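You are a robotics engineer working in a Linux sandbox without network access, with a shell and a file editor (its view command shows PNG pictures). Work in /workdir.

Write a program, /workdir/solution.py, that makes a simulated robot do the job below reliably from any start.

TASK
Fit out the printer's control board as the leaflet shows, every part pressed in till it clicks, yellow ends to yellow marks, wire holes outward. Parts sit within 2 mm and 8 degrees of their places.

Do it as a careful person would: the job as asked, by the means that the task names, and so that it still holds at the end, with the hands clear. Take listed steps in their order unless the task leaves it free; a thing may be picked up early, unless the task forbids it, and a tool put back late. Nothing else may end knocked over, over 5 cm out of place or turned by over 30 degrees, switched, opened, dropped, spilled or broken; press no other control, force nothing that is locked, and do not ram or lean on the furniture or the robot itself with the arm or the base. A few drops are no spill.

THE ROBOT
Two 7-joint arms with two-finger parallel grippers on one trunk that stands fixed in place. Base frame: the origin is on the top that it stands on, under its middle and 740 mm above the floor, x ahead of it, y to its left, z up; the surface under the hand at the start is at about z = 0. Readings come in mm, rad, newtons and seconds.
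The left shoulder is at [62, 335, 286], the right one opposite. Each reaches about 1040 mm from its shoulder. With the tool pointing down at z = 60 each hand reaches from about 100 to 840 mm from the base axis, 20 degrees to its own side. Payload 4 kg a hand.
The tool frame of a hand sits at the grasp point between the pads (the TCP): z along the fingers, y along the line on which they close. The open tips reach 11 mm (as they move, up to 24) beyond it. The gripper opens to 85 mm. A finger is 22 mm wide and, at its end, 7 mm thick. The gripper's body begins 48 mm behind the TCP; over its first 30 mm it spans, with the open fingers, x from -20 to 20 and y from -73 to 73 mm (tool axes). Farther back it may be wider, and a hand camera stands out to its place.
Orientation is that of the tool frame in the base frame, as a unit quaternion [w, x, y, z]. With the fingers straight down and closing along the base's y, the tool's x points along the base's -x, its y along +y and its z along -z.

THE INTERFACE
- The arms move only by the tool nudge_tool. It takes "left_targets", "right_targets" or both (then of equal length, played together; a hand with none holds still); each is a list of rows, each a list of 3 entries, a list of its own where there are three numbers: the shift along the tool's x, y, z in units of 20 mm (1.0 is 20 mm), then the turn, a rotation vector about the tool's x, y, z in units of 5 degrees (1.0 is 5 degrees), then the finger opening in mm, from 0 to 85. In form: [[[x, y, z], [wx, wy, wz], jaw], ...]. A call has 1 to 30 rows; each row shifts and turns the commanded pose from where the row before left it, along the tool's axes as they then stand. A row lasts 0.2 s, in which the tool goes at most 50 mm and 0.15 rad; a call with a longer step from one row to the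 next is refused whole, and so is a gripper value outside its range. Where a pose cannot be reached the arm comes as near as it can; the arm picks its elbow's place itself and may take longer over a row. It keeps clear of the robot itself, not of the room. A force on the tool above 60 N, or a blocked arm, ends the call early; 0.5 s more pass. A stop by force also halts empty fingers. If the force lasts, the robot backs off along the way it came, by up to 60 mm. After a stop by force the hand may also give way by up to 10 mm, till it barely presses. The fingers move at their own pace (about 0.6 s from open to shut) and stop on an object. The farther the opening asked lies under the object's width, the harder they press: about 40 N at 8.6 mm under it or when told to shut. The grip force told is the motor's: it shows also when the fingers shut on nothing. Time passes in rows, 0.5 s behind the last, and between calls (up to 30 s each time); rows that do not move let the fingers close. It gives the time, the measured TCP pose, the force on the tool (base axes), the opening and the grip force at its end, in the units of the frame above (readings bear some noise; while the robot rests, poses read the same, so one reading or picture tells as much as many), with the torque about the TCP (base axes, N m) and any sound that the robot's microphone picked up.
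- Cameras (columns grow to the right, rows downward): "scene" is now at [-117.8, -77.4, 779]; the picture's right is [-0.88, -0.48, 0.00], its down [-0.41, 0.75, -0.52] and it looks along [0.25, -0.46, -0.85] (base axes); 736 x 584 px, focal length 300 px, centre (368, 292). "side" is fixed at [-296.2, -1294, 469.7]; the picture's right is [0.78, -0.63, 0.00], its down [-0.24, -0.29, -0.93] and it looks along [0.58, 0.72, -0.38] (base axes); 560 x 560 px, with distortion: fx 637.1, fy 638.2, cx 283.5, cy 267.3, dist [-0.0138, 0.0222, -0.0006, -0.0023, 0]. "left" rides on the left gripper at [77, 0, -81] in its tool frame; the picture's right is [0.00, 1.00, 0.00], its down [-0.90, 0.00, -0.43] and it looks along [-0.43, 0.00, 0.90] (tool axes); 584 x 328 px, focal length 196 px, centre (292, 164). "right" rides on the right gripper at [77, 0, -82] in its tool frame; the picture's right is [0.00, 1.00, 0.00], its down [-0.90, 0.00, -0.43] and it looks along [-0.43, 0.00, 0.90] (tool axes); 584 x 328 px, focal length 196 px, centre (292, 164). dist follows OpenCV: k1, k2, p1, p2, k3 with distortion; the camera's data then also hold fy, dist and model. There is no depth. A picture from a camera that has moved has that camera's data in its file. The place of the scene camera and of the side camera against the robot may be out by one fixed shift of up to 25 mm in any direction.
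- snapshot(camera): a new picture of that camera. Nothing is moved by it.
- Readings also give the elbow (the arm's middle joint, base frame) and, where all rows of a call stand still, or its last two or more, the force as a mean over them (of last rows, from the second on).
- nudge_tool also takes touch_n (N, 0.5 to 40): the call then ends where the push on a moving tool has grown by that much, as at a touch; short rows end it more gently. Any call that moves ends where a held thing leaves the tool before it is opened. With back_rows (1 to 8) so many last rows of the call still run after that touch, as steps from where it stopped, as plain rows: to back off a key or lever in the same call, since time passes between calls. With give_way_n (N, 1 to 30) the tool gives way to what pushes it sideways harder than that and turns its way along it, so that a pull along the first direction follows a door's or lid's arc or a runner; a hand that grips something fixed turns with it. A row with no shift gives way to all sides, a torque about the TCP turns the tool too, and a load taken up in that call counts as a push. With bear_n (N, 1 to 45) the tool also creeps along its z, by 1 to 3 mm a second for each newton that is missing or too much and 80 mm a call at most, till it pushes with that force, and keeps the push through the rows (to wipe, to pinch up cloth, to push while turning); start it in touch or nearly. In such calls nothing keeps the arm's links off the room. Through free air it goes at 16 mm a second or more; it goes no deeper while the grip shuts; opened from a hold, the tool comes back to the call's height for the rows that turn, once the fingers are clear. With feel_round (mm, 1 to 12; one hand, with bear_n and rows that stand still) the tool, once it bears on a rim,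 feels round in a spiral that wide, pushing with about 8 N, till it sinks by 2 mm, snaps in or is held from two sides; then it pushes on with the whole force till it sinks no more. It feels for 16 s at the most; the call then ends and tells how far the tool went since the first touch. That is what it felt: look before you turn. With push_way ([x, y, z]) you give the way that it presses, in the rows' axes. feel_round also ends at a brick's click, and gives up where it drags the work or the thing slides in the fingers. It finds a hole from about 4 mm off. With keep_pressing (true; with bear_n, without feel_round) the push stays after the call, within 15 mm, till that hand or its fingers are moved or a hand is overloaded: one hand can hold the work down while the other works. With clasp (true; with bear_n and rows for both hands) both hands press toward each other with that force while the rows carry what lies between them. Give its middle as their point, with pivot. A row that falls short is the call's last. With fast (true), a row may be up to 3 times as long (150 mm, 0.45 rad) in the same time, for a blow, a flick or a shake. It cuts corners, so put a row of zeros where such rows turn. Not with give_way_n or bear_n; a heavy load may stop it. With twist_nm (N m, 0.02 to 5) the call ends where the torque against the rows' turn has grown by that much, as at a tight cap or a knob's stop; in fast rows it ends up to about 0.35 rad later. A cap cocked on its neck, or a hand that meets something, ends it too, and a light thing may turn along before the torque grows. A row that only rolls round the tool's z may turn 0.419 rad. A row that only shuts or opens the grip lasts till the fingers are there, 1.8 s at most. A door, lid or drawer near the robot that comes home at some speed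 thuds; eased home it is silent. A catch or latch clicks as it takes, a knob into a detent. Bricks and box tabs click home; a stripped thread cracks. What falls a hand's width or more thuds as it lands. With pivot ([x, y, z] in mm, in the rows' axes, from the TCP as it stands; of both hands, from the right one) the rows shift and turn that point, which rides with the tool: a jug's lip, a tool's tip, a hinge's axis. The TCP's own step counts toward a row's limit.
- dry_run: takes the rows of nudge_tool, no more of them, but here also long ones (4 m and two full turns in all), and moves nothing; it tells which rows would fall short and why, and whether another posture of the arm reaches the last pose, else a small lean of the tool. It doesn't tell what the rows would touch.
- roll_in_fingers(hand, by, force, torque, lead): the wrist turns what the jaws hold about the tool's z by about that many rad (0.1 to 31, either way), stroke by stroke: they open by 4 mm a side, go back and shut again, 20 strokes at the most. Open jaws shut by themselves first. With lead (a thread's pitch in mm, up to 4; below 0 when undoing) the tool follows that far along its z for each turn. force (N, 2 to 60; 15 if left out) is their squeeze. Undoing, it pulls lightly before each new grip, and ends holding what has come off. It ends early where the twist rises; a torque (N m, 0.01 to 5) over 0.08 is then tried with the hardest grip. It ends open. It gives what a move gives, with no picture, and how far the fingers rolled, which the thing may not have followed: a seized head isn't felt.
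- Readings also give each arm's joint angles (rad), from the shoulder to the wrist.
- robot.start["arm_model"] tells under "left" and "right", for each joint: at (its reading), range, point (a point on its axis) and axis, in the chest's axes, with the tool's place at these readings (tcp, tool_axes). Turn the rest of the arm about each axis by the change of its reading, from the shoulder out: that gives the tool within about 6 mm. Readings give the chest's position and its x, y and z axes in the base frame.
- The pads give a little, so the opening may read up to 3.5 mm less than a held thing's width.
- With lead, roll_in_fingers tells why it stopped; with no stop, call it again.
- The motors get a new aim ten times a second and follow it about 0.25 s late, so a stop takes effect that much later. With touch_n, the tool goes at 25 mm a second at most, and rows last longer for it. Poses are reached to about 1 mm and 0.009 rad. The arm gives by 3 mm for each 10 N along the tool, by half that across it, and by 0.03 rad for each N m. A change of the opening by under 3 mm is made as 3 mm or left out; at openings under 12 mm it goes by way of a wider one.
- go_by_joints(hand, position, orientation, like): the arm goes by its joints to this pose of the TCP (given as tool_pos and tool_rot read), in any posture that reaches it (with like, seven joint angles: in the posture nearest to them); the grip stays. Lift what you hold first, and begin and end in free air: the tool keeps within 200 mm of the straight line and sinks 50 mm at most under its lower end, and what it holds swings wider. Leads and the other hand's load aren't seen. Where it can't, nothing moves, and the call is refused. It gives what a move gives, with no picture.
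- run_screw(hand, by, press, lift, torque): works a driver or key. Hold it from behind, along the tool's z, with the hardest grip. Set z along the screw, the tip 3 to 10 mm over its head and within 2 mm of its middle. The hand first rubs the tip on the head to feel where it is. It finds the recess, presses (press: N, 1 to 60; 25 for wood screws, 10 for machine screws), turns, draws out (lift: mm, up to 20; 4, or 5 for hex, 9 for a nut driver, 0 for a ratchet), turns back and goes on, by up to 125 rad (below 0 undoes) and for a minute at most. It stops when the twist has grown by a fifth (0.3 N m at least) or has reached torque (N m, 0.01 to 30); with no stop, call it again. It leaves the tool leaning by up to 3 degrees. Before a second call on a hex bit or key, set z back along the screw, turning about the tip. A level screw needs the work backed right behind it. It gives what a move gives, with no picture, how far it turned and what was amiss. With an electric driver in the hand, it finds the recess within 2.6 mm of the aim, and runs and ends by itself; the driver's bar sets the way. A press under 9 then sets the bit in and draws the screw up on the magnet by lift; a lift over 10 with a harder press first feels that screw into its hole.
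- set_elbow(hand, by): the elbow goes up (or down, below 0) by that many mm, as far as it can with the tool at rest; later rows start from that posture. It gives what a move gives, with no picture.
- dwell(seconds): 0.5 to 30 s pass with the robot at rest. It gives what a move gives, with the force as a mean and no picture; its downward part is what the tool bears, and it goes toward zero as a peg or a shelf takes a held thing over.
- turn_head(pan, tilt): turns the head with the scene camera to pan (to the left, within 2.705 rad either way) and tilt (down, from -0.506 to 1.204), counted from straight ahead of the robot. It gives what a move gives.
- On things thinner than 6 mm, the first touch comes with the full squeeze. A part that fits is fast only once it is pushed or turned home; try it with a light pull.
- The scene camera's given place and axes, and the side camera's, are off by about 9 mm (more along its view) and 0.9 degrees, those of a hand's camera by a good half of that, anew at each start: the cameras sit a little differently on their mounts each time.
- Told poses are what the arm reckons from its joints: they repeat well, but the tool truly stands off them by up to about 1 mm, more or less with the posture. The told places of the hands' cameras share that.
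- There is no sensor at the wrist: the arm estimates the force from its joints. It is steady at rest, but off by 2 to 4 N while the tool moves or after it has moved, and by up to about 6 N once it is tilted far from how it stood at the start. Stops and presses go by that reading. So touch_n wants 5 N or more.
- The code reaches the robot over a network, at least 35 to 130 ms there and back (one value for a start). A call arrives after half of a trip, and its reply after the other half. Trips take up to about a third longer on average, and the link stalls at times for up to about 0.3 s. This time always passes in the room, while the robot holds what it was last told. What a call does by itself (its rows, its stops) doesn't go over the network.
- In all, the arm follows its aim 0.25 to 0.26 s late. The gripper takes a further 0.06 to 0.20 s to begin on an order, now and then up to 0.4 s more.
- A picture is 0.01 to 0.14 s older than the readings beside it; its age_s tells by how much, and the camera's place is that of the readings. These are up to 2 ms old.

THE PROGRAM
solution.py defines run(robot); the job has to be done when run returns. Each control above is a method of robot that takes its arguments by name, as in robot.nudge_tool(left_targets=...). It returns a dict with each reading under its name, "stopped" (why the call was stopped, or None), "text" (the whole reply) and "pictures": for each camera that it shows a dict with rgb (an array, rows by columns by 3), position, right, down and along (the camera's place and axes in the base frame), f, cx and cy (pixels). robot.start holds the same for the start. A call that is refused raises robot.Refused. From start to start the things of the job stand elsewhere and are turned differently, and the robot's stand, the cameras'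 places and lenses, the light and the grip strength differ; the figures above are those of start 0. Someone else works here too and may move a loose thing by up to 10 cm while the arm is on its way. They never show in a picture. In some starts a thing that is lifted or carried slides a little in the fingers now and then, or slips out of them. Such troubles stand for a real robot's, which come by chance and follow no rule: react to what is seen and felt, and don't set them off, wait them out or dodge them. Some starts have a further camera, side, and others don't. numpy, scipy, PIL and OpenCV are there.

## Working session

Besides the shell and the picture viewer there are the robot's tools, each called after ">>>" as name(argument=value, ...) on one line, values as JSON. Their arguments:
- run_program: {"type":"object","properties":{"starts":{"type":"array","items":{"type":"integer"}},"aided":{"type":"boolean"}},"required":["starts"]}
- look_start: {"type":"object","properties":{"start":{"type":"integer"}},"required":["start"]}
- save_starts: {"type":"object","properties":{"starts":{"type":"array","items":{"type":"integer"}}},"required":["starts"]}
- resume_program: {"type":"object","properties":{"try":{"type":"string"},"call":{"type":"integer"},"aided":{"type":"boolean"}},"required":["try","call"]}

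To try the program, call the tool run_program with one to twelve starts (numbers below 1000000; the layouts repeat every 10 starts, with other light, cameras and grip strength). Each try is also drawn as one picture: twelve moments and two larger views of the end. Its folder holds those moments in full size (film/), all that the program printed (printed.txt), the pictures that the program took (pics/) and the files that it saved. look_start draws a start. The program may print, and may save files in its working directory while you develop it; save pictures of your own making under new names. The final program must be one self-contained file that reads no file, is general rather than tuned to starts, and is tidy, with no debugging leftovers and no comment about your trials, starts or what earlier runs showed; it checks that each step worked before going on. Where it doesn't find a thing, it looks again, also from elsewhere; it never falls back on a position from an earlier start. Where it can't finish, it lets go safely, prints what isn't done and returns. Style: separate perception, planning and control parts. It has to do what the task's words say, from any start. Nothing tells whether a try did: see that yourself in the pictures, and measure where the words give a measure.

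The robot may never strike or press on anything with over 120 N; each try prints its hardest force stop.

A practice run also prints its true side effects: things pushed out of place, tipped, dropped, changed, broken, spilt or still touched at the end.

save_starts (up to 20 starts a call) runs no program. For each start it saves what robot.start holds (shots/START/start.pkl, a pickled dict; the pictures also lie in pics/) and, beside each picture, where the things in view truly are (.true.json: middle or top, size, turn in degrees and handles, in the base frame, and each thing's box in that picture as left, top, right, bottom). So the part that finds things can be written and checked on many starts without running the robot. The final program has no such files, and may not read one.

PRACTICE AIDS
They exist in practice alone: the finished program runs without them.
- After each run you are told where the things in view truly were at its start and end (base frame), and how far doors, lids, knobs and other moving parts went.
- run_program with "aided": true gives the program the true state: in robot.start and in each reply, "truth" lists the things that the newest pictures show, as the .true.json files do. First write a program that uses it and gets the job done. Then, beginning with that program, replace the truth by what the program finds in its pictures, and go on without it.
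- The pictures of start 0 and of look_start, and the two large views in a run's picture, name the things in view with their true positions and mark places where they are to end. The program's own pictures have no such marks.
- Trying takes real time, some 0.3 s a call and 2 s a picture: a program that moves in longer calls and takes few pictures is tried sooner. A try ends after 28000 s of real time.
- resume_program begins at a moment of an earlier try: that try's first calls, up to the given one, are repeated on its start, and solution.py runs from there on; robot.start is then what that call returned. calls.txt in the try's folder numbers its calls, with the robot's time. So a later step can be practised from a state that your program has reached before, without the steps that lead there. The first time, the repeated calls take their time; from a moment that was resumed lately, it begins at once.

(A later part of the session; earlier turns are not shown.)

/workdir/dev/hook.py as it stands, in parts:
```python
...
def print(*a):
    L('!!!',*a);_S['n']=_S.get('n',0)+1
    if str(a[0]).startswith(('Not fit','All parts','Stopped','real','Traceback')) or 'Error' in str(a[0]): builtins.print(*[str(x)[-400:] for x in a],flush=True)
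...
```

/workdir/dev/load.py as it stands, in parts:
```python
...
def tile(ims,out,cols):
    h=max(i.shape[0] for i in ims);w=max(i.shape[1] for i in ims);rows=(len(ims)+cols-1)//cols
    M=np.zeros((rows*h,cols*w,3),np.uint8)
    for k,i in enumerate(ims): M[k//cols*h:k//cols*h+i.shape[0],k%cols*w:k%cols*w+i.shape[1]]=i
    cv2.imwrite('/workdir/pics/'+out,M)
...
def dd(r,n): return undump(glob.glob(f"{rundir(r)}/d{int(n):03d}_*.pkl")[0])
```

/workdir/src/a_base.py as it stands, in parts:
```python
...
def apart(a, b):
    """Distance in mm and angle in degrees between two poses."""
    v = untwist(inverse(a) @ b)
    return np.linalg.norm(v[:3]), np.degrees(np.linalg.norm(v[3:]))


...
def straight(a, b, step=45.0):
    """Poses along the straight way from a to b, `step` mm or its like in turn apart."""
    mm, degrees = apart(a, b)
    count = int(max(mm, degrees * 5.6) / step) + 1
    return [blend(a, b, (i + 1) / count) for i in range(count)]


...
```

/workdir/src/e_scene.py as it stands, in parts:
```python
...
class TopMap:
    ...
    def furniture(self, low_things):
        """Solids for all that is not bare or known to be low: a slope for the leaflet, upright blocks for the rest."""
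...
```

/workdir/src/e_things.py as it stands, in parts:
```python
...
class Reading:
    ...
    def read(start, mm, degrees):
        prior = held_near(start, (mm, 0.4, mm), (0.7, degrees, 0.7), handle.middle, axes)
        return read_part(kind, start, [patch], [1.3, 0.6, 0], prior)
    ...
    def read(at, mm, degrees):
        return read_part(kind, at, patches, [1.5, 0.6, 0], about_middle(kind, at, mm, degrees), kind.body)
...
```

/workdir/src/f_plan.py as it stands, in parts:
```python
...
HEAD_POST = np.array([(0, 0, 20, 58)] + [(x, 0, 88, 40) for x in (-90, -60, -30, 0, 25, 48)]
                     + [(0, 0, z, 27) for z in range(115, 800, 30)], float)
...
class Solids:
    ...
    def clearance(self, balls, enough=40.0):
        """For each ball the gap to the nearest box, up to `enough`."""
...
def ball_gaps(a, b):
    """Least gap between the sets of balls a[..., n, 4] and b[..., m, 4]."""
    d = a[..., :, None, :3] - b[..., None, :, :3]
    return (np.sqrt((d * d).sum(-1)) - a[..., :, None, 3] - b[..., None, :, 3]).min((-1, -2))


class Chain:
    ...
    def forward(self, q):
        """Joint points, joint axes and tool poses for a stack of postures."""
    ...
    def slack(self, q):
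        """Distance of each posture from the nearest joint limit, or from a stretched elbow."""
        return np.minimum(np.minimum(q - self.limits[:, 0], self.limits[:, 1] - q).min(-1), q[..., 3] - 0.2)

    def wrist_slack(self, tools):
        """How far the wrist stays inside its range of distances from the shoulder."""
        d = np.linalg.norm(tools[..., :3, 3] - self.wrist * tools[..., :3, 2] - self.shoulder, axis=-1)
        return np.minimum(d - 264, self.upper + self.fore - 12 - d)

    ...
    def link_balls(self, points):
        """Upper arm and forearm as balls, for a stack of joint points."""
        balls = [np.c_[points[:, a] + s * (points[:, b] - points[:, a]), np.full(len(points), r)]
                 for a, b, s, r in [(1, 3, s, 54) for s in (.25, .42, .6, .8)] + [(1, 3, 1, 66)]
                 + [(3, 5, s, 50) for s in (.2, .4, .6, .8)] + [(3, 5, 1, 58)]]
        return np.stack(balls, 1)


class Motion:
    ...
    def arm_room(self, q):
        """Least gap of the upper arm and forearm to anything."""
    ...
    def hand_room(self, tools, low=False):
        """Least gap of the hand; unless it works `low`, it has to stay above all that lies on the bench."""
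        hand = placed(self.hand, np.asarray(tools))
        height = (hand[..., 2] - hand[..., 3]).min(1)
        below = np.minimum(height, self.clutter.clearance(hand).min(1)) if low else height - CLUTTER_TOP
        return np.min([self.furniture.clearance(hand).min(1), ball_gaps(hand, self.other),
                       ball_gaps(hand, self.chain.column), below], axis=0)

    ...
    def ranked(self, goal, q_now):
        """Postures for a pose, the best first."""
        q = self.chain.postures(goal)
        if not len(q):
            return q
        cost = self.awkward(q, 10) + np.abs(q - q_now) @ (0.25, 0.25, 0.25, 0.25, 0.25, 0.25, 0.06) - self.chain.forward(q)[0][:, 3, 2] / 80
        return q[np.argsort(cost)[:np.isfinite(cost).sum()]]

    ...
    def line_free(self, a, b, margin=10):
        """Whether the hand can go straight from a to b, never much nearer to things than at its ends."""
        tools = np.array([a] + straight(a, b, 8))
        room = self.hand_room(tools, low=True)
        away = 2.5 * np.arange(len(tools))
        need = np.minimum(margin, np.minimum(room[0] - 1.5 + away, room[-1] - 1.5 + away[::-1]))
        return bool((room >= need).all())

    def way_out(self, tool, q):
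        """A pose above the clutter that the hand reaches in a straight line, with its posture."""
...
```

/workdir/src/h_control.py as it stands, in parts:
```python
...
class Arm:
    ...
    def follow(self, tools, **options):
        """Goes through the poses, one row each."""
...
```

```bash
cd /workdir; cat src/j_work.py; cat dev/hook.py dev/extra.py
```

```text
# ======================================================================================
# Control: picking, laying down and pressing in
# ======================================================================================

PROBE_FORCE, FEEL_FORCE, PRESS_FORCE = 15.0, 18.0, 34.0


class Handling:
    """Carries out one move of one part; here with a rough hold, after which the part has to be read anew."""

    def __init__(self, crew, scout, part, move):
        self.crew, self.scout, self.bench = crew, scout, crew.bench
        self.part, self.move, self.kind, self.handle = part, move, part.kind, move.grasp.handle
        self.arm = crew.arms[move.hand]
        self.picked_at = None

    def carry_out(self):
        try:
            self._reach()
            self._take()
            self._bring()
        except MISHAPS:
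            if self.arm.load is not None:
                self._put_back()
            if self.part not in self.bench.parts:
                self.scout.lost_at += [self.picked_at[:3, 3], self.arm.tool[:3, 3]]
            raise

    def _go(self, tool):
        self.crew.go(self.arm.hand, tool)

    def _reach(self):
        """Brings the open fingers to just before the part."""
        if not self.scout.calibrate(self.arm.hand):
            raise Trouble(f'the {self.arm.hand} camera could not be brought over the board')
        self.crew.park(other_hand(self.arm.hand))
        self.arm.open_to(self.handle.width + 2 * self.move.opening)
        self._go(hover_over(self.part.pose @ self.move.grasp.tool))

    def _get_round(self):
        tool = self.part.pose @ self.move.grasp.tool
        steps = ((3, 26), (2, 20), (1, 14), (0.5, 9), (0, 5), (0, 2), (0, 0))
        if self.arm.feel_along([shift(0, 0, up) @ tool @ shift(0, 0, -back) for up, back in steps], 11) > 3.5:
            self._let_go_where_it_lies('the fingers did not get round')

    def _take(self):
        self._get_round()
        self.arm.grip(0)
        if self.arm.gap < 3:
            self._let_go_where_it_lies('the fingers closed beside')
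        self._lift(np.array([(*apply(inverse(self.arm.tool), self.part.centre), 18)]))

    def _lift(self, load):
        self.bench.parts.remove(self.part)
        self.arm.load, self.picked_at = load, self.arm.tool
        for way in way_up(self.part, replace(self.bench, holders=[]).clutter()):
            self.arm.line(shift(way) @ self.arm.tool, 10)

    def _let_go_where_it_lies(self, why):
        self.arm.open_to(max(self.arm.gap, self.handle.width + 2 * self.move.opening))
        self.arm.draw_back(hover_over(self.arm.tool))
        self.part.forget()
        raise Trouble(f'{why} the {self.part.name}')

    def _bring(self):
        self._lay_down(self.move.end @ inverse(self.move.start) @ self.picked_at, 0.0)

    def _lay_down(self, tool, floor):
        """Lowers the hand to about this pose, till the part rests at the floor's height, and lets go."""
        self._go(shift(0, 0, 25) @ tool)
        self._lower(tool)
        self.part.pose = tool @ inverse(self.picked_at) @ self.part.pose
        self.bench.parts.append(self.part)
        self._release(self.move.opening)
        self.part.forget()

    def _lower(self, tool):
        self.arm.feel_along([shift(0, 0, z) @ tool for z in (17, 13, 10, 7, 4.5, 2.5, 1, 0, -0.5)], 10)

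    def _put_back(self):
        """Lays the part down where it was taken, or failing that right under the hand."""
        with contextlib.suppress(Trouble):
            self._lay_down(self.picked_at, self.part.hull[:, 2].min())
        with contextlib.suppress(Trouble):
            if self.arm.load is not None:
                self.arm.let_go()
        self.part.forget()

    def _release(self, opening, about=None):
        """Opens the fingers and draws them back; if a pose is given, from evenly round a part that stands there."""
        arm = self.arm
        arm.open_to(max(12.0, self.handle.width + 2 * opening))
        aside = 0 if about is None else apply(inverse(arm.tool) @ about, self.handle.middle)[1]
        if abs(aside) > 0.8:
            arm.line(arm.tool @ shift(0, np.clip(aside, -2.5, 2.5), 0))
        arm.draw_back(hover_over(arm.tool))


class FineHandling(Handling):
    """A move by one of the part's handles, in which its pose is kept track of: to a new rest, or into its seat."""

    held = first_sound = None

    def _look(self):
        return self.crew.look(self.arm.hand)

    def _tool_for(self, at, height=0.0):
        """The tool pose that has the held part so high over a pose."""
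        return shift(0, 0, height) @ at @ inverse(self.held)

    def _confirm(self, least):
        """Refines the lying part's pose from a new view."""
        reading = confirm(self.kind, self.part.pose, self._look(), self.bench.scenery(self.part))
        if reading.explained < least or not same_pose(self.kind, reading.pose, self.part.pose, 4, 10):
            return False
        self.part.pose = reading.pose
        return True

    def _take(self):
        arm, part = self.arm, self.part
        if not self._confirm(0.2):
            part.forget()
            raise Trouble(f'the {self.kind.name} no longer lies as it was seen')
        self._get_round()
        self._confirm(0.2)
        tool = part.pose @ self.move.grasp.tool
        if apart(arm.tool, tool)[0] > 0.7 and not arm.readings['stopped']:
            arm.line(tool, 2, touch_n=10)
        self.held = self._squared(inverse(arm.tool) @ part.pose)
        arm.grip(self.handle.width)
        if not -3.6 < arm.gap - self.handle.width < 1.8:
            self._let_go_where_it_lies('the fingers did not close rightly on')
        self._lift(placed(self.kind.balls(), self.held))

    def _squared(self, held):
        """The part's pose in the tool once the pads have closed on its handle."""
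        middle, axis = apply(held, self.handle.middle), held[:3, self.handle.axis]
        square = pose(Rotation.align_vectors([np.sign(axis[1]) * EY], [axis])[0].as_matrix())
        return shift(middle * (1, 0, 1)) @ square @ shift(-middle) @ held

    def _read_hold(self):
        """Looks how the part sits in the fingers; tells whether it was seen there."""
        reading = read_in_hand(self.kind, self.handle, self.held, self._look())
        if reading.explained > GOOD_READING:
            self.held, self.arm.load = reading.pose, placed(self.kind.balls(), reading.pose)
        return reading.explained > GOOD_READING

    def _bring(self):
        if self.move.seat:
            self._insert()
        else:
            self._lay_down(self._tool_for(self.move.end), 0.0)

    def _lay_down(self, tool, floor):
        self._go(shift(0, 0, 25) @ tool)
        if not self.kind.pale:
            self._read_hold()
        self._lower(shift(0, 0, max(floor - apply(tool @ self.held, self.kind.hull)[:, 2].min(), -0.8)) @ tool)
        flat = resting(self.kind, self.arm.tool @ self.held, [0.0], 15)
        self.part.pose = self.arm.tool @ self.held if flat is None else flat
        self.bench.parts.append(self.part)
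        self._release(self.move.opening)
        if flat is None or not self.part.sure or not self._confirm(GOOD_READING):
            self.part.forget()

    def _insert(self):
        arm = self.arm
        self._check_hold()
        self.first_sound = len(arm.sounds)
        goal = self._aim()
        free = arm.force
        self._press_home(goal, min(len(self.part.failures), 2))
        if not self._clicked():
            arm.ease(free)
        if not self._clicked():
            arm.draw_back(shift(0, 0, 32) @ arm.tool)
            raise Trouble(f'the {self.kind.name} did not click in')
        clutter, arm.load = self.bench.clutter(), None
        self.part.pose, self.part.seat, self.part.checked = self.move.end, self.move.seat, False
        self.bench.parts.append(self.part)
        arm.ease(free)
        self._release(release_opening(arm.tool, self.handle.width, clutter), goal)

    def _check_hold(self):
        """Shows the held part to the camera against plain ground, and makes sure that it can still be seated so."""
        arm, middle = self.arm, apply(self.held, self.kind.middle)
        poses = (tool for ground in self.bench.backdrops(self.kind) for tool in itertools.islice(
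            showing_poses(self.crew.motion(arm.hand), arm.camera.mount, self._tool_for(self.move.end, 60), middle, ground), 0, 8, 4))
        for tool in poses:
            with contextlib.suppress(NoWay):
                self._go(tool)
                if self._read_hold():
                    break
        if not has_room(self._tool_for(self.move.end), self.handle.width, self.bench.clutter(), -1.0):
            raise Trouble(f'the {self.kind.name} has slid too far in the fingers')

    def _aim(self):
        """Brings the part to just over its seat, as the camera shows the board; gives the seat's pose."""
        arm, travel, board = self.arm, self.kind.travel, self.bench.board
        in_board, goal = inverse(board) @ self.move.end, self.move.end
        self._go(self._tool_for(goal, travel + 24))
        for heights in ((19, 14, 10, 7), (5,)):
            view = self._look()
            view = without(view, Solids.of(self.kind.shape, view.tool @ self.held).corners(), 4)
            goal = locate_board(self.bench.board_shape(), board, view, np.array(self.move.seat.place)) @ in_board
            arm.feel_along([self._tool_for(goal, travel + z) for z in heights], 11)
        for z in (3.2, 1.5):
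            if not arm.readings['stopped']:
                arm.line(self._tool_for(goal, travel + z), touch_n=11)
        return goal

    def _offset(self, goal):
        """How far the part is beside its seat, and how far its pins are in."""
        x, y, z = (inverse(goal) @ self.arm.tool @ self.held)[:3, 3]
        return np.hypot(x, y), self.kind.travel - z

    def _clicked(self):
        sounds = ''.join(self.arm.sounds[self.first_sound:])
        return sounds.rfind('snap') > sounds.rfind('pop')

    def _press_home(self, goal, attempt):
        """Presses lightly, feels for the holes if the pins stand on the rim, and presses hard only once they are in."""
        arm, travel = self.arm, self.kind.travel
        if self._clicked() or self._offset(goal)[1] < -3.5:
            return
        arm.press(PROBE_FORCE, 4)
        aside, depth = self._offset(goal)
        if not self._clicked() and aside < 3 and -2.5 < depth < 1.7:
            arm.press(FEEL_FORCE, 3, feel_round=2 + 0.5 * attempt)
        for force in (PRESS_FORCE, PRESS_FORCE + 3 * attempt):
            aside, depth = self._offset(goal)
            pins_in = aside < (3.2 if depth > 4 else 1.9 + 0.5 * attempt) and 1.3 - 0.4 * attempt < depth < travel + 4
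            if pins_in and not self._clicked():
                arm.press(force, max(travel - depth, 1))


# ======================================================================================
# The job
# ======================================================================================

class Job:
    """Fills the board's seats in the leaflet's order."""

    PATIENCE = 24

    def __init__(self, robot):
        self.bench = Bench(stepped_block(OPEN_ZONE[1] + 5, -2000, 2000))
        self.crew = Crew(robot, self.bench)
        self.scout = Scout(self.crew, self.bench, robot.start['pictures']['scene'])
        self.spent = dict.fromkeys(leaflet_seats(), 0)

    def work(self):
        self.scout.survey()
        shoulder = self.crew.arms[self.scout.main].chain.shoulder
        order = sorted(self.spent, key=lambda seat: (seat.step, abs(apply(self.bench.board, seat.place)[1] - shoulder[1])))
        self.spent = dict.fromkeys(order, 0)
        while seat := self._next_seat():
            self.spent[seat] += 1
            try:
                self._next_move(seat)
            except MISHAPS as trouble:
                print(f'{seat.label}: {trouble}')
                self.spent[seat] += self.PATIENCE // 2 if isinstance(trouble, NotFound) else 2

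    def _next_seat(self):
        """The first open seat, once the finished steps have been looked over; all of them if a part was heard to pop out."""
        popped, self.crew.sounds[:] = 'pop' in ''.join(self.crew.sounds), []
        for part in self.bench.seated():
            part.checked &= not popped
        while True:
            seat = next((seat for seat, spent in self.spent.items() if spent < self.PATIENCE and not self.bench.is_filled(seat)), None)
            due = [part for part in self.bench.seated() if not part.checked and (popped or not seat or part.seat.step != seat.step)]
            if not due:
                return seat
            self.scout.check_seats([part for part in due if part.seat.step == due[0].seat.step])

    def _planner(self, planner, part, *more):
        motions = {hand: self.crew.motion(hand, True) for hand in HANDS}
        costs = {hand: np.inf if hand in self.scout.blind else 1.2 * (hand != self.scout.main) + (not arm.camera.calibrated)
                 for hand, arm in self.crew.arms.items()}
        return planner(self.bench, motions, costs, part, *more)

    def _next_move(self, seat):
        part, goal = self.scout.find(seat.kind), self.bench.board @ seat.pose
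        if part.kind and same_pose(seat.kind, part.pose, goal, 1.2, 5):
            part.pose, part.seat, part.checked = goal, seat, False
            return
        part, move = self._choose_move(part, seat)
        try:
            (Handling if move.rough else FineHandling)(self.crew, self.scout, part, move).carry_out()
        except MISHAPS:
            part.failures.append(move)
            raise

    def _choose_move(self, part, seat):
        """The part's next move; if it offers no hold, that of a neighbour that may be in its way."""
        def gap(other):
            return other.solids().clearance(np.r_[part.centre, 0], 999)[()]
        neighbours = sorted((other for other in self.bench.loose() if other is not part and gap(other) < 110), key=gap)
        move = self._own_move(part, seat, False)
        for other in neighbours[:3]:
            if not move and not other.checked and other in self.bench.parts:
                self.scout.inspect(other)
        move = move or part in self.bench.parts and self._own_move(part, seat, True)
        if move:
            return part, move
        for other in neighbours:
            if other.kind and other.checked and other in self.bench.parts:
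                move = self._planner(MovePlanner, other, next(own for own in self.spent if own.kind is other.kind)).move_aside()
                if move:
                    return other, move
        part.forget()
        part.failures.append(None)
        raise Trouble(f'no grasp was found for the {seat.kind.name}')

    def _own_move(self, part, seat, or_rough):
        """A move by a handle; a rough one first where the part is hard to read or to take where it lies."""
        def fine():
            return self._planner(MovePlanner, part, seat).next_move() if part.kind is seat.kind else None

        def rough():
            return None if part.long else self._planner(ShiftPlanner, part).next_move()
        failed_here = sum(move is not None and apart(move.start, part.pose)[0] < 20 for move in part.failures)
        cramped = self.bench.clutter(part).clearance(np.r_[part.centre, 0])[()] < 25
        if not part.kind or failed_here % 3 == 2 or (cramped and not part.sure and not failed_here):
            return rough() or fine()
        return fine() or (rough() if or_rough else None)

    def finish(self):
        """Takes both hands clear and tells what is left undone."""
        self.crew.parked.clear()
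        for hand, arm in self.crew.arms.items():
            with contextlib.suppress(*MISHAPS):
                if arm.load is not None:
                    arm.let_go()
                self.crew.park(hand)
        undone = [f'{seat.label} ({seat.kind.name})' for seat in self.spent if not self.bench.is_filled(seat)]
        print('Not fitted: ' + ', '.join(undone) if undone else 'All parts are fitted.')


def run(robot):
    job = Job(robot)
    try:
        job.work()
    except MISHAPS as trouble:
        print(f'Stopped: {trouble}')
    finally:
        job.finish()
import time,sys,traceback,builtins,resource
exec(open('/workdir/dev/store.py').read())
np.set_printoptions(precision=1,suppress=True,linewidth=200)
_F=open('log.txt','w');_T0=time.time();_S={'v':0,'d':0,'calls':0,'truth':None,'t':0}
DEG=np.r_[1,1,1,57.3,57.3,57.3]
def L(*a): builtins.print(*a,file=_F,flush=True)
def print(*a):
    L('!!!',*a);_S['n']=_S.get('n',0)+1
    if str(a[0]).startswith(('Not fit','All parts','Stopped','real','Traceback')) or 'Error' in str(a[0]): builtins.print(*[str(x)[-400:] for x in a],flush=True)
def D(name,o):
    _S['d']+=1;n=f'd{_S["d"]:03d}_{name}';dump(n+'.pkl',o);return n
def _vn(v):
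    e=_RGB.get(id(v.rgb));return e[0] if e else -1
def _who():
    f=sys._getframe(2);o=[]
    while f and len(o)<2:
        n=f.f_code.co_name
        if n not in('g','look','_look','run_rows','follow','line','_call','w','_go_by_joints','_travel','go','_go'): o.append(n)
        f=f.f_back
    return '<'.join(o)
def _truth(p):
    if not _S['truth']: return ''
    t=min(_S['truth'],key=lambda t:np.linalg.norm(np.array(t['centre'])-p));return f"TRUE {t['name']} d{np.array(t['centre'])-p} yaw{t.get('yaw')} tilt{t.get('tilt')}"
class _Robot:
    def __init__(s,r): s.r=r;s.start=r.start;s.Refused=r.Refused
    def __getattr__(s,name):
        def g(**kw):
            _S['calls']+=1
            try: r=getattr(s.r,name)(**kw)
            except s.r.Refused as e: L('    REFUSED',name,str(e)[:200]);raise
            if name=='dry_run': 'short' in r['text'] and L('    DRY',r['text'][:110]);return r
            if name=='snapshot': _S['truth']=r.get('truth');_S['pic']=r['pictures'][kw['camera']]['rgb'];return r
            h=kw.get('hand') or ('left' if 'left_targets' in kw else 'right');rows=kw.get(h+'_targets',[]);_S['t']=r['t']
            opt={k:v for k,v in kw.items() if k in('touch_n','bear_n','feel_round')}
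            odd={k:v for k,v in r.items() if k not in('pictures','text','truth','t','stopped','stops so far') and not k.startswith(('left','right','chest','head'))}
            L(f'    #{_S["calls"]} {r["t"]:.0f} {name[:2]}{len(rows) or ""} {h[0]}',np.array(r[h+'_tool_pos']),'F',np.array(r[h+'_wrist_force']),'g',r[h+'_finger_gap'],opt or '',r['stopped'] or '',odd or '',_who())
            return r
        return g
def wrap(owner,name,after):
    f=owner[name] if isinstance(owner,dict) else getattr(owner,name)
    def w(*a,**k):
        t=time.process_time();r=f(*a,**k);after(r,time.process_time()-t,*a,**k);return r
    if isinstance(owner,dict): owner[name]=w
    else: setattr(owner,name,w)
def _look(v,t,arm,balls):
    _S['v']+=1;_RGB[id(v.rgb)]=(_S['v'],weakref.ref(v.rgb));tag=_who()
    pickle.dump({**v.__dict__,'rgb':cv2.imencode('.png',_S['pic'])[1],'grey':arm.camera.grey,'free':np.packbits(v.free>0),'truth':_S['truth'],'tag':tag},open(f'v{_S["v"]:03d}.pkl','wb'))
    L(f'   view {_S["v"]} {tag}')
wrap(Arm,'look',_look)
G=globals()
wrap(G,'calibrate',lambda r,t,*a:L('  CAL',D('cal',(a,r)),untwist(inverse(CAMERA_MOUNT)@r[0])*DEG,'board',untwist(r[1])*DEG,r[2],f'{t:.1f}s'))
def _rec(R,t,blobs,kinds,levels,leaning,scenery):
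    c=apply(R[0].pose,R[0].kind.middle)
    L('  REC',D('rec',((blobs,kinds,levels,leaning,scenery),R)),[_vn(b.view) for b in blobs],'lean'*leaning,c,'up',R[0].pose[2,:3],[(r.kind.name[:8],round(float(r.explained),2),round(r.cost)) for r in R],f'{t:.1f}s',_truth(c))
wrap(G,'recognise',_rec)
def _con(r,t,kind,at,v,scenery):
    c=apply(r.pose,kind.middle);L('  CONF',D('conf',((kind,at,v,scenery),r)),_vn(v),c-apply(at,kind.middle),f'{apart(at,r.pose)[1]:.1f}deg expl {r.explained:.2f}',_truth(c))
wrap(G,'confirm',_con)
def _hand(r,t,kind,handle,held,v):
    d=np.r_[apply(r.pose,kind.middle)-apply(held,kind.middle),untwist(r.pose@inverse(held))[3:]]*DEG
    L('  HAND',D('hand',((kind,handle,held,v),r)),_vn(v),d,f'expl {r.explained:.2f} {t:.1f}s',_truth(apply(v.tool@held,kind.middle)))
wrap(G,'read_in_hand',_hand)
def _seat(r,t,kind,goal,V,scenery):
    p,O=r;L('  SEAT',D('seat',((kind,goal,V,scenery),r)),kind.name[:8],[_vn(v) for v in V],f'expl {p.explained:.2f}',[(*np.round(apart(goal@shift(kind.middle),o.pose@shift(kind.middle)),1).tolist(),round(float(o.cost/p.cost),2)) for o in O],f'{t:.1f}s',_truth(apply(goal,kind.middle)))
wrap(G,'read_in_seat',_seat)
wrap(G,'hole_evidence',lambda r,t,k,at,v:L('   HOLES',_vn(v),round(r,2)))
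wrap(G,'locate_board',lambda r,t,s,b,v,p:L('  BOARD',_vn(v),untwist(inverse(b@shift(p))@r@shift(p))*DEG,f'{t:.1f}s'))
def _mv(m,t,P):
    n=D('plan',(P.bench,P.motions,P.hand_costs,P.part,P.seat,m))
    if m is None: return L(' MOVE none',n,P.kind.name,P.part.centre,f'{t:.1f}s')
    L(' MOVE',n,P.seat.label,P.kind.name,P.part.centre,m.hand,f'h{P.kind.handles.index(m.grasp.handle)} tilt {tilt_of(m.start@m.grasp.tool):.0f}>{tilt_of(m.end@m.grasp.tool):.0f} cost {m.cost:.1f}',np.array(m.grasp.margins),'SEAT' if m.seat else m.end[:2,3],f'{t:.1f}s','pad',apply(inverse(m.grasp.tool),m.grasp.handle.middle))
wrap(MovePlanner,'next_move',_mv);wrap(MovePlanner,'move_aside',_mv)
def _plan(r,t,m,tool,q,goal):
    if r is None: L('  NOWAY',D('way',(m,tool,q,goal)),f'{t:.1f}s')
wrap(Motion,'plan',_plan)
def _sur(r,t,s):
    L(' SURVEY',D('sur',(s.bench,s.top)),[h[:2,3] for h in s.bench.holders])
    for p in s.bench.parts: k=max(p.likeness,key=p.likeness.get);L('     ',p.centre,p.size,k.name,round(p.likeness[k],2))
wrap(Scout,'survey',_sur)
wrap(Scout,'lose',lambda r,t,s,p:L('  LOST',p.centre))
_press=Arm.press
def press(s,*a,**k):
    t0=s.tool;r=_press(s,*a,**k);L('  PRESS',s.tool[:3,3]-t0[:3,3],f'{apart(t0,s.tool)[1]:.1f}deg',r.get('heard'),r['stopped']);return r
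Arm.press=press
if os.path.exists('/workdir/dev/extra.py'): exec(open('/workdir/dev/extra.py').read())
_run=run
def run(robot):
    try: _run(_Robot(robot))
    except Exception: print(traceback.format_exc()[-900:])
    print(f'real {_S.get("n",1)-1} troubles {time.time()-_T0:.0f}s cpu {time.process_time():.0f}s sim {_S["t"]:.0f}s views {_S["v"]} calls {_S["calls"]} mem {resource.getrusage(0).ru_maxrss//1024}')

_cy=Crew._carry
def _c(s,hand,goal):
    t=time.process_time();a=s.arms[hand];t0=a.tool;ok=_cy(s,hand,goal);L('    CARRY',ok,f'{apart(t0,goal)[0]:.0f}mm {apart(t0,goal)[1]:.0f}deg {time.process_time()-t:.1f}s',a.joints.round(1).tolist());return ok
Crew._carry=_c
wrap(FineHandling,'_offset',lambda r,t,s,g:L('   depth',np.round(r[1],1),'at',untwist(inverse(g)@s.arm.tool@s.held)*DEG))
_rel=Handling._release
def _r(s,o,about=None):
    if about is not None: L('   final',untwist(inverse(about)@s.arm.tool@s.held)*DEG,'open',o)
    _rel(s,o,about)
Handling._release=_r
wrap(G,'way_up',lambda r,t,*a:len(r)>1 and L('   WAYUP',r[0],f'{t:.1f}s'))
def _sh(m,t,P):
    n=D('shift',(P.bench,P.motions,P.hand_costs,P.part,m))
    if m is None: return L(' MOVE rough none',n,P.part.name,P.part.centre,f'{t:.1f}s')
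    L(' MOVE rough',n,P.part.name,P.part.centre,m.hand,f'tilt {tilt_of(m.start@m.grasp.tool):.0f} w {m.grasp.handle.width:.1f} cost {m.cost:.1f}',m.end[:2,3],f'{t:.1f}s',_truth(P.part.centre))
wrap(ShiftPlanner,'next_move',_sh)
LIMIT=3300
_nm=Job._next_move
def _n(s,seat):
    if time.time()-_T0>LIMIT: raise RuntimeError('time limit')
    if s.spent[seat]>13: s.spent[seat]=99
    try: _nm(s,seat)
    except (ValueError,cv2.error): print(traceback.format_exc()[-900:]);raise
Job._next_move=_n
_gj=Arm._go_by_joints
def _g(s,q):
    q0=s.joints;n=_S['calls'];r=_gj(s,q)
    if _S['calls']>n+1 or np.abs(s.joints-q).max()>0.45: L('    JOINTS',s.hand,'refused' if _S['calls']>n+1 else 'other',q0.round(2).tolist(),q.round(2).tolist(),s.joints.round(2).tolist(),s.gap)
    return r
Arm._go_by_joints=_g
```

```bash
cd /workdir; n=$(grep -n "MOVE d110" runs/021_start24/log.txt | cut -d: -f1); W=190 dev/lg 21.24 $((n-45)) $((n+12))
```

```text
 final [0.3 -0.2 -1.7 -0.6 -0.1 0.2] open 6.0
 #689 1427 nu5 l [239.4 -246.1 84.9] F [-0.3 1.3 1.3] g 38.0 draw_back<_release
 #690 1428 nu2 l [241. -247.3 93.] F [-0.6 0.6 -0.1] g 38.0 draw_back<_release
 #692 1431 go l [385.8 -304.8 371.2] F [0.6 1.7 0.9] g 38.0 _g<swing
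 #693 1433 go l [630.5 27.1 371.3] F [0.2 1.2 -0.1] g 38.0 _g<swing
 #694 1436 go l [631.4 395.3 372.4] F [0.5 2.1 0.] g 38.0 _g<swing
 #695 1440 go l [170.1 739.8 379.8] F [0.7 1.9 0.9] g 38.0 _g<swing
 #696 1444 go r [343.3 -483.7 209.4] F [-1.3 -1.1 1.2] g 85.3 _g<swing
 #697 1448 go r [206.5 -248.3 129.3] F [-0.7 0.7 -2.2] g 85.3 _g<swing
 #699 1453 go r [268. -306.8 125.7] F [-2.1 2. 0.2] g 85.3 _g<swing
 #700 1458 go r [302. -429.1 117.7] F [-1.8 -0.4 0.2] g 85.3 _g<swing
 #701 1460 go r [240. -359.2 107.6] F [-1.7 -1.2 -0.4] g 85.3 _g<swing
 BOARD 137 [-0.3 0.1 0.2 -0.1 0. 0.1] 0.7s
 BOARD 138 [-0.5 0.4 -0.1 0. -0.1 0.1] 0.3s
 SEAT d104_seat radio mo [137, 138] expl 0.79 [(0.3, 2.4, 0.98), (0.4, 1.8, 1.07), (0.1, 180.0, 1.57)] 0.5s TRUE radio module d[-0.4 0. -0.1] yaw-90.0 tilt1
 MOVE d105_plan FAN narrow terminal block [361.9 -290.5 6.] right h0 tilt 2>2 cost 7.2 [3.8 3.8] [118.6 122.5] 1.8s pad [-0.2 -0. 21.7]
 #705 1467 nu2 r [240.3 -359.1 117.3] F [-1.9 -0.2 -0.3] g 25.6 _reach
 #706 1468 go r [302.6 -436.4 124.] F [-2.4 -0.2 -0.2] g 25.6 _g<swing
 #707 1470 go r [365.1 -402.5 130.6] F [-1.3 0.1 0.4] g 25.6 _g<swing
 #708 1472 go r [366.8 -292.7 114.] F [-0.7 -0.9 -0.4] g 25.6 _g<swing
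 #709 1473 nu2 r [367.2 -292.7 63.1] F [-1.2 0.6 0.3] g 25.6 _reach
 view 139 _confirm<_take
 CONF d106_conf 139 [-0.3 0. 0.] 0.6deg expl 0.74 TRUE narrow terminal block d[0.4 -0.5 -0.] yaw155.0 tilt90
 #711 1475 nu7 r [365.5 -292. 27.7] F [-2. 0.2 0.2] g 25.6 t11 feel_along<_get_round
 view 140 _confirm<_take
 CONF d107_conf 140 [0.4 -0.2 0.] 0.4deg expl 0.62 TRUE narrow terminal block d[-0. -0.3 -0.] yaw155.0 tilt90
 #713 1476 nu2 r [366.7 -292.6 27.9] F [-2.3 0.6 -0.3] g 25.6 t10 _take
 #714 1478 nu3 r [366.7 -292.6 27.8] F [-2.3 0.8 -0.4] g 14.1 grip<_take
 #715 1480 nu5 r [366.9 -292.9 73.1] F [-1.4 1.1 -1.7] g 14.1 _lift<_take
 #717 1491 nu30 r [122.5 110.4 57.8] F [-0.2 -1.1 -0.4] g 14.1 _carry<_c
 #718 1492 nu2 r [110.8 127. 52.7] F [-2.5 -0.1 -0.5] g 14.1 _carry<_c
 CARRY True 491mm 175deg 4.5s [1.7, 0.7, 0.4, 1.8, -0.3, 0.7, -1.7]
 view 141 _read_hold<_lay_down
 HAND d108_hand 141 [-0.1 0. -0. 0.1 1.9 0.] expl 0.89 0.2s TRUE narrow terminal block d[-0.5 -0.1 0.6] yaw130.0 tilt90
 #720 1495 nu9 r [112.3 125.9 27.9] F [-1.6 0.5 1.7] g 14.1 t10 feel_along<_lower
 #722 1498 nu5 r [110.4 126.6 64.2] F [-1.3 -0.5 -1.6] g 26.0 draw_back<_release
 view 142 _confirm<_lay_down
 CONF d109_conf 142 [-0.7 0.1 -0.] 0.3deg expl 0.82 TRUE narrow terminal block d[-0.8 0.6 -0.1] yaw-30.0 tilt90
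 MOVE d110_plan FAN narrow terminal block [115.8 123.4 6.1] right h0 tilt 22>68 cost 3.0 [2.2 4.] SEAT 0.1s pad [1.4 0. 22.9]
 NOWAY d111_way 0.4s
!!! FAN: the right hand found no way to [96. 135. 62.]
 MOVE d112_plan FAN narrow terminal block [115.8 123.4 6.1] right h0 tilt 22>68 cost 4.5 [2.2 4.] SEAT 0.5s pad [1.4 0. 22.9]
 NOWAY d113_way 0.5s
!!! FAN: the right hand found no way to [96. 135. 62.]
 NOWAY d114_way 0.4s
 NOWAY d115_way 0.3s
 NOWAY d116_way 0.4s
 NOWAY d117_way 0.4s
 NOWAY d118_way 0.3s
 NOWAY d119_way 0.4s
```

```bash
cd /workdir; cat > /tmp/a.py <<'E'
exec(open('/workdir/dev/load.py').read())
m,tool,q,goal=dd('21.24',111)
print(tool,q,goal)
print('hand_room',m.hand_room([tool]),m.hand_room([tool],low=True),'arm',m.arm_room(q[None]),'slack',m.chain.slack(q), m.chain.wrist_slack(tool))
print(m.way_out(tool,q))
points,_,tools=m.chain.forward(q);links=m.chain.link_balls(points)
print(links[0])
print(m.furniture.clearance(links), ball_gaps(links[0][:,None],m.other))
print(m.other)
print(apart(tool,goal),m.line_free(tool,goal),m.follow(q,straight(tool,goal)))
print(m.ranked(goal,q))
E
python3 /tmp/a.py
```

```text
Traceback (most recent call last):
  File "/tmp/a.py", line 2, in <module>
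    m,tool,q,goal=dd('21.24',111)
                  ~~^^^^^^^^^^^^^
  File "<string>", line 41, in dd
  File "<string>", line 35, in undump
  File "<string>", line 1, in <module>
ModuleNotFoundError: No module named 'load'
```

```bash
cd /workdir; cat dev/store.py; head -5 dev/t_carry.py
```

```text
import pickle,weakref,io,os
_RGB={}
def _named():
    N={}
    for k in KINDS:
        N[id(k)]=('kind',k.name);N[id(k.shape)]=('shape',k.name);N[id(k.body)]=('body',k.name)
        for i,h in enumerate(k.handles): N[id(h)]=('handle',k.name,i)
    return N
class _P(pickle.Pickler):
    N=_named()
    def persistent_id(s,o):
        if id(o) in s.N: return s.N[id(o)]
        if isinstance(o,View):
            e=_RGB.get(id(o.rgb))
            if e and e[1]() is o.rgb:
                return ('view',e[0],o.camera,o.blur,np.packbits(o.free>0))
        if isinstance(o,(Part,Bench,Seat,Move,Grasp,Solids,Blob,Reading,Motion,Chain,TopMap)): 
            return None
    def reducer_override(s,o):
        if isinstance(o,type) and o.__name__ in globals() and globals()[o.__name__] is o and o.__name__ not in('Rotation',): return (eval,('__import__("load").'+o.__name__,))
        return NotImplemented
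def dump(name,o):
    with open(name,'wb') as f: _P(f).dump(o)
def getview(d,n):
    m=pickle.load(open(f'{d}/v{n:03d}.pkl','rb'));g=m.pop('grey');tr=m.pop('truth');tag=m.pop('tag')
    m['rgb']=np.float32(cv2.imdecode(m['rgb'],1))/np.float32(g);m['free']=np.unpackbits(m['free'])[:328*584].reshape(328,584).astype('f')
    v=View(**m);v.n=n;v.truth=tr;v.tag=tag;return v
def undump(name):
    d=os.path.dirname(name);K={k.name:k for k in KINDS}
    class U(pickle.Unpickler):
        def persistent_load(s,p):
            if p[0]=='view':
                v=getview(d,p[1]);v.camera,v.blur=p[2:4];v.free=np.unpackbits(p[4])[:328*584].reshape(328,584).astype('f');return v
            k=K[p[1]];return k if p[0]=='kind' else k.handles[p[2]] if p[0]=='handle' else getattr(k,p[0])
    return U(open(name,'rb')).load()
from load import *
import sys
run=sys.argv[1];step=int(sys.argv[2]);R=[];ims=[]
def expo(P,m):
    u=np.c_[P[:,:2],np.full(len(P),10),np.zeros(len(P))]
```

```bash
cd /workdir/dev; sed -i '1s/.*/from load import */' /tmp/a.py; PYTHONPATH=/workdir/dev python3 /tmp/a.py
```

```text
Traceback (most recent call last):
  File "/tmp/a.py", line 1, in <module>
    from load import *
  File "/workdir/dev/load.py", line 8, in <module>
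    _load(globals())
    ~~~~~^^^^^^^^^^^
  File "/workdir/dev/load.py", line 7, in _load
    if os.path.basename(f)[0]<=upto: exec(compile(open(f).read(),f,'exec'),g)
                                     ~~~~^^^^^^^^^^^^^^^^^^^^^^^^^^^^^^^^^^^^
  File "/workdir/src/a_base.py", line 11, in <module>
    import cv2
ModuleNotFoundError: No module named 'cv2'
```

```bash
cd /workdir/dev; cat > /workdir/dev/py <<'E'
#!/bin/bash
PYTHONPATH=$PYTHONPATH:/workdir/dev exec python3 "$@"
E
chmod +x /workdir/dev/py; ./py /tmp/a.py
```

```text
[[  0.86  -0.5    0.03 110.4 ]
 [ -0.5   -0.86  -0.02 126.6 ]
 [  0.04   0.    -1.    64.2 ]
 [  0.     0.     0.     1.  ]] [ 1.74  0.7   0.4   1.78 -0.33  0.75 -1.71] [[ -0.8    0.5    0.33  95.66]
 [  0.46   0.87  -0.19 135.05]
 [ -0.38  -0.    -0.93  61.54]
 [  0.     0.     0.     1.  ]]
hand_room [-26.08] [24.25] arm [-34.91] slack 0.7507300000000001 208.94478124787537
None
[[  53.84 -262.03  366.15   54.  ]
 [  45.97 -216.52  420.78   54.  ]
 [  37.62 -168.34  478.63   54.  ]
 [  28.35 -114.8   542.91   54.  ]
 [  19.08  -61.26  607.19   66.  ]
 [  35.36  -22.39  560.52   50.  ]
 [  51.64   16.49  513.86   50.  ]
 [  67.91   55.36  467.2    50.  ]
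 [  84.19   94.24  420.53   50.  ]
 [ 100.47  133.11  373.87   58.  ]]
[[40.   40.   40.   40.   15.59 27.34 40.   40.   40.   40.  ]] [186.74 140.42  91.53  37.51 -27.69 -34.91 -22.08  10.97  49.49  82.14]
[[ 60.1  330.1    0.    47.  ]
 [ 60.1  330.1   21.    47.  ]
 [ 60.1  330.1   42.    47.  ]
 [ 60.1  330.1   63.    47.  ]
 [ 60.1  330.1   84.    47.  ]
 [ 60.1  330.1  105.    47.  ]
 [ 60.1  330.1  126.    47.  ]
 [ 60.1  330.1  147.    47.  ]
 [ 60.1  330.1  185.    58.  ]
 [ 60.1  330.1  235.    58.  ]
 [ 60.1  330.1  286.    58.  ]
 [ 49.62 360.94 385.97  54.  ]
 [ 46.1  382.51 454.08  54.  ]
 [ 42.38 405.34 526.2   54.  ]
 [ 38.24 430.71 606.34  54.  ]
 [ 34.1  456.09 686.47  66.  ]
 [ 61.14 512.86 687.02  50.  ]
 [ 88.17 569.64 687.56  50.  ]
 [115.21 626.41 688.1   50.  ]
 [142.25 683.19 688.64  50.  ]
 [169.29 739.96 689.18  58.  ]
 [143.6  752.17 402.66   8.  ]
 [126.08 749.16 407.59   8.  ]
 [113.19 749.11 441.47  11.  ]
 [119.84 749.08 464.5   14.  ]
 [143.6  728.17 402.63   8.  ]
 [126.08 731.16 407.56   8.  ]
 [113.19 731.11 441.45  11.  ]
 [119.84 731.08 464.47  14.  ]
 [196.6  752.17 402.89   8.  ]
 [214.08 749.16 407.96   8.  ]
 [226.69 749.11 441.95  11.  ]
 [219.84 749.08 464.92  14.  ]
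 [196.6  728.17 402.85   8.  ]
 [214.08 731.16 407.93   8.  ]
 [226.69 731.11 441.93  11.  ]
 [219.84 731.08 464.9   14.  ]
 [193.91 740.1  448.8   22.  ]
 [169.91 740.1  448.7   22.  ]
 [145.91 740.1  448.6   22.  ]
 [169.72 740.04 491.7   43.  ]
 [169.58 739.99 524.7   43.  ]
 [180.84 652.08 463.62  13.  ]
 [158.84 652.08 463.53  13.  ]
 [180.8  672.07 474.65  13.  ]
 [158.8  672.07 474.56  13.  ]
 [169.72 692.04 491.63  16.  ]
 [181.83 781.08 467.81  11.  ]
 [157.83 781.08 467.71  11.  ]
 [181.72 791.04 491.82  11.  ]
 [157.72 791.04 491.72  11.  ]
 [195.5  687.97 545.74  22.  ]
 [169.5  687.97 545.62  22.  ]
 [143.5  687.97 545.51  22.  ]
 [169.41 739.94 564.7   45.  ]
 [169.25 739.88 604.7   45.  ]
 [169.08 739.83 644.7   45.  ]
 [168.89 739.76 688.7   45.  ]
 [  0.     0.    20.    58.  ]
 [-90.     0.    88.    40.  ]
 [-60.     0.    88.    40.  ]
 [-30.     0.    88.    40.  ]
 [  0.     0.    88.    40.  ]
 [ 25.     0.    88.    40.  ]
 [ 48.     0.    88.    40.  ]
 [  0.     0.   115.    27.  ]
 [  0.     0.   145.    27.  ]
 [  0.     0.   175.    27.  ]
 [  0.     0.   205.    27.  ]
 [  0.     0.   235.    27.  ]
 [  0.     0.   265.    27.  ]
 [  0.     0.   295.    27.  ]
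 [  0.     0.   325.    27.  ]
 [  0.     0.   355.    27.  ]
 [  0.     0.   385.    27.  ]
 [  0.     0.   415.    27.  ]
 [  0.     0.   445.    27.  ]
 [  0.     0.   475.    27.  ]
 [  0.     0.   505.    27.  ]
 [  0.     0.   535.    27.  ]
 [  0.     0.   565.    27.  ]
 [  0.     0.   595.    27.  ]
 [  0.     0.   625.    27.  ]
 [  0.     0.   655.    27.  ]
 [  0.     0.   685.    27.  ]
 [  0.     0.   715.    27.  ]
 [  0.     0.   745.    27.  ]
 [  0.     0.   775.    27.  ]]
(np.float64(17.19898281438465), np.float64(179.77658656019)) False None
[[ 1.3   0.95 -0.71  1.53  0.86  1.29  0.31]
 [ 1.17  1.1  -1.03  1.53  1.09  1.5   0.17]
 [ 1.1   1.29 -1.34  1.52  1.3   1.75  0.06]
 [ 1.3   0.95 -0.71  1.53 -2.28 -1.29 -2.83]
 [-2.1  -1.28  1.8   1.58  1.3   1.74  0.07]
 [ 1.17  1.1  -1.03  1.53 -2.05 -1.5  -2.97]]
```

```bash
cd /workdir; ls runs/021_start24 | grep -v "pkl"; ls runs/021_start24/film
```

```text
calls.txt
film
film.png
log.txt
pics
printed.txt
solution.py
00_0s.png
01_43s.png
02_84s.png
03_162s.png
04_241s.png
05_366s.png
06_578s.png
07_802s.png
08_1039s.png
09_1220s.png
10_1428s.png
11_1668s.png
```

View /workdir/runs/021_start24/film/11_1668s.png

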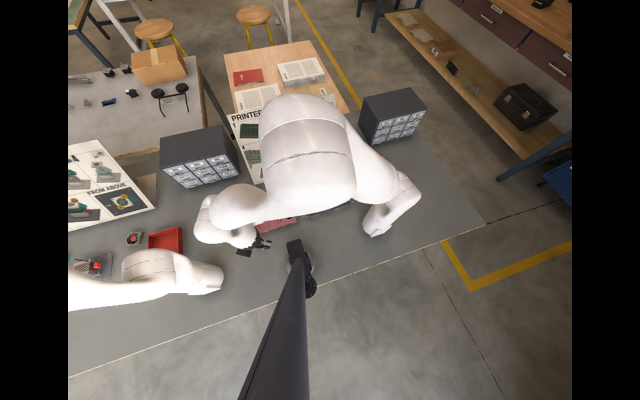

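```bash
cd /workdir; ls shots | head -30; cat > /tmp/a.py <<'E'
from load import *
import pickle
ims=[]
for s in ['4','0']:
  S=pickle.load(open(f'/workdir/shots/{s}/start.pkl','rb'))
  for cam in S['pictures']:
    p=S['pictures'][cam]
    if cam not in('scene','side'): continue
    im=p['rgb'][...,::-1].copy()
    R=np.c_[p['right'],p['down'],p['along']]
    print(cam,p['position'])
    for b in HEAD_POST:
        c=(b[:3]-np.array(p['position']))@R
        if c[2]>30:
            f=p['f'] if 'f' in p else p['fx']
            cv2.circle(im,(int(p['cx']+f*c[0]/c[2]),int(p['cy']+f*c[1]/c[2])),int(f*b[3]/c[2]),(0,0,255),1)
    ims.append(im)
tile(ims,'m.png',2)
E
dev/py /tmp/a.py
```

```text
0
1
10
11
12
13
14
15
16
17
18
19
2
3
4
5
6
7
8
9
scene [-94.9 -28.5 765.7]
side [-173.2  264.3  893.9]
scene [-117.8  -77.4  779. ]
side [ -296.2 -1294.    469.7]
```

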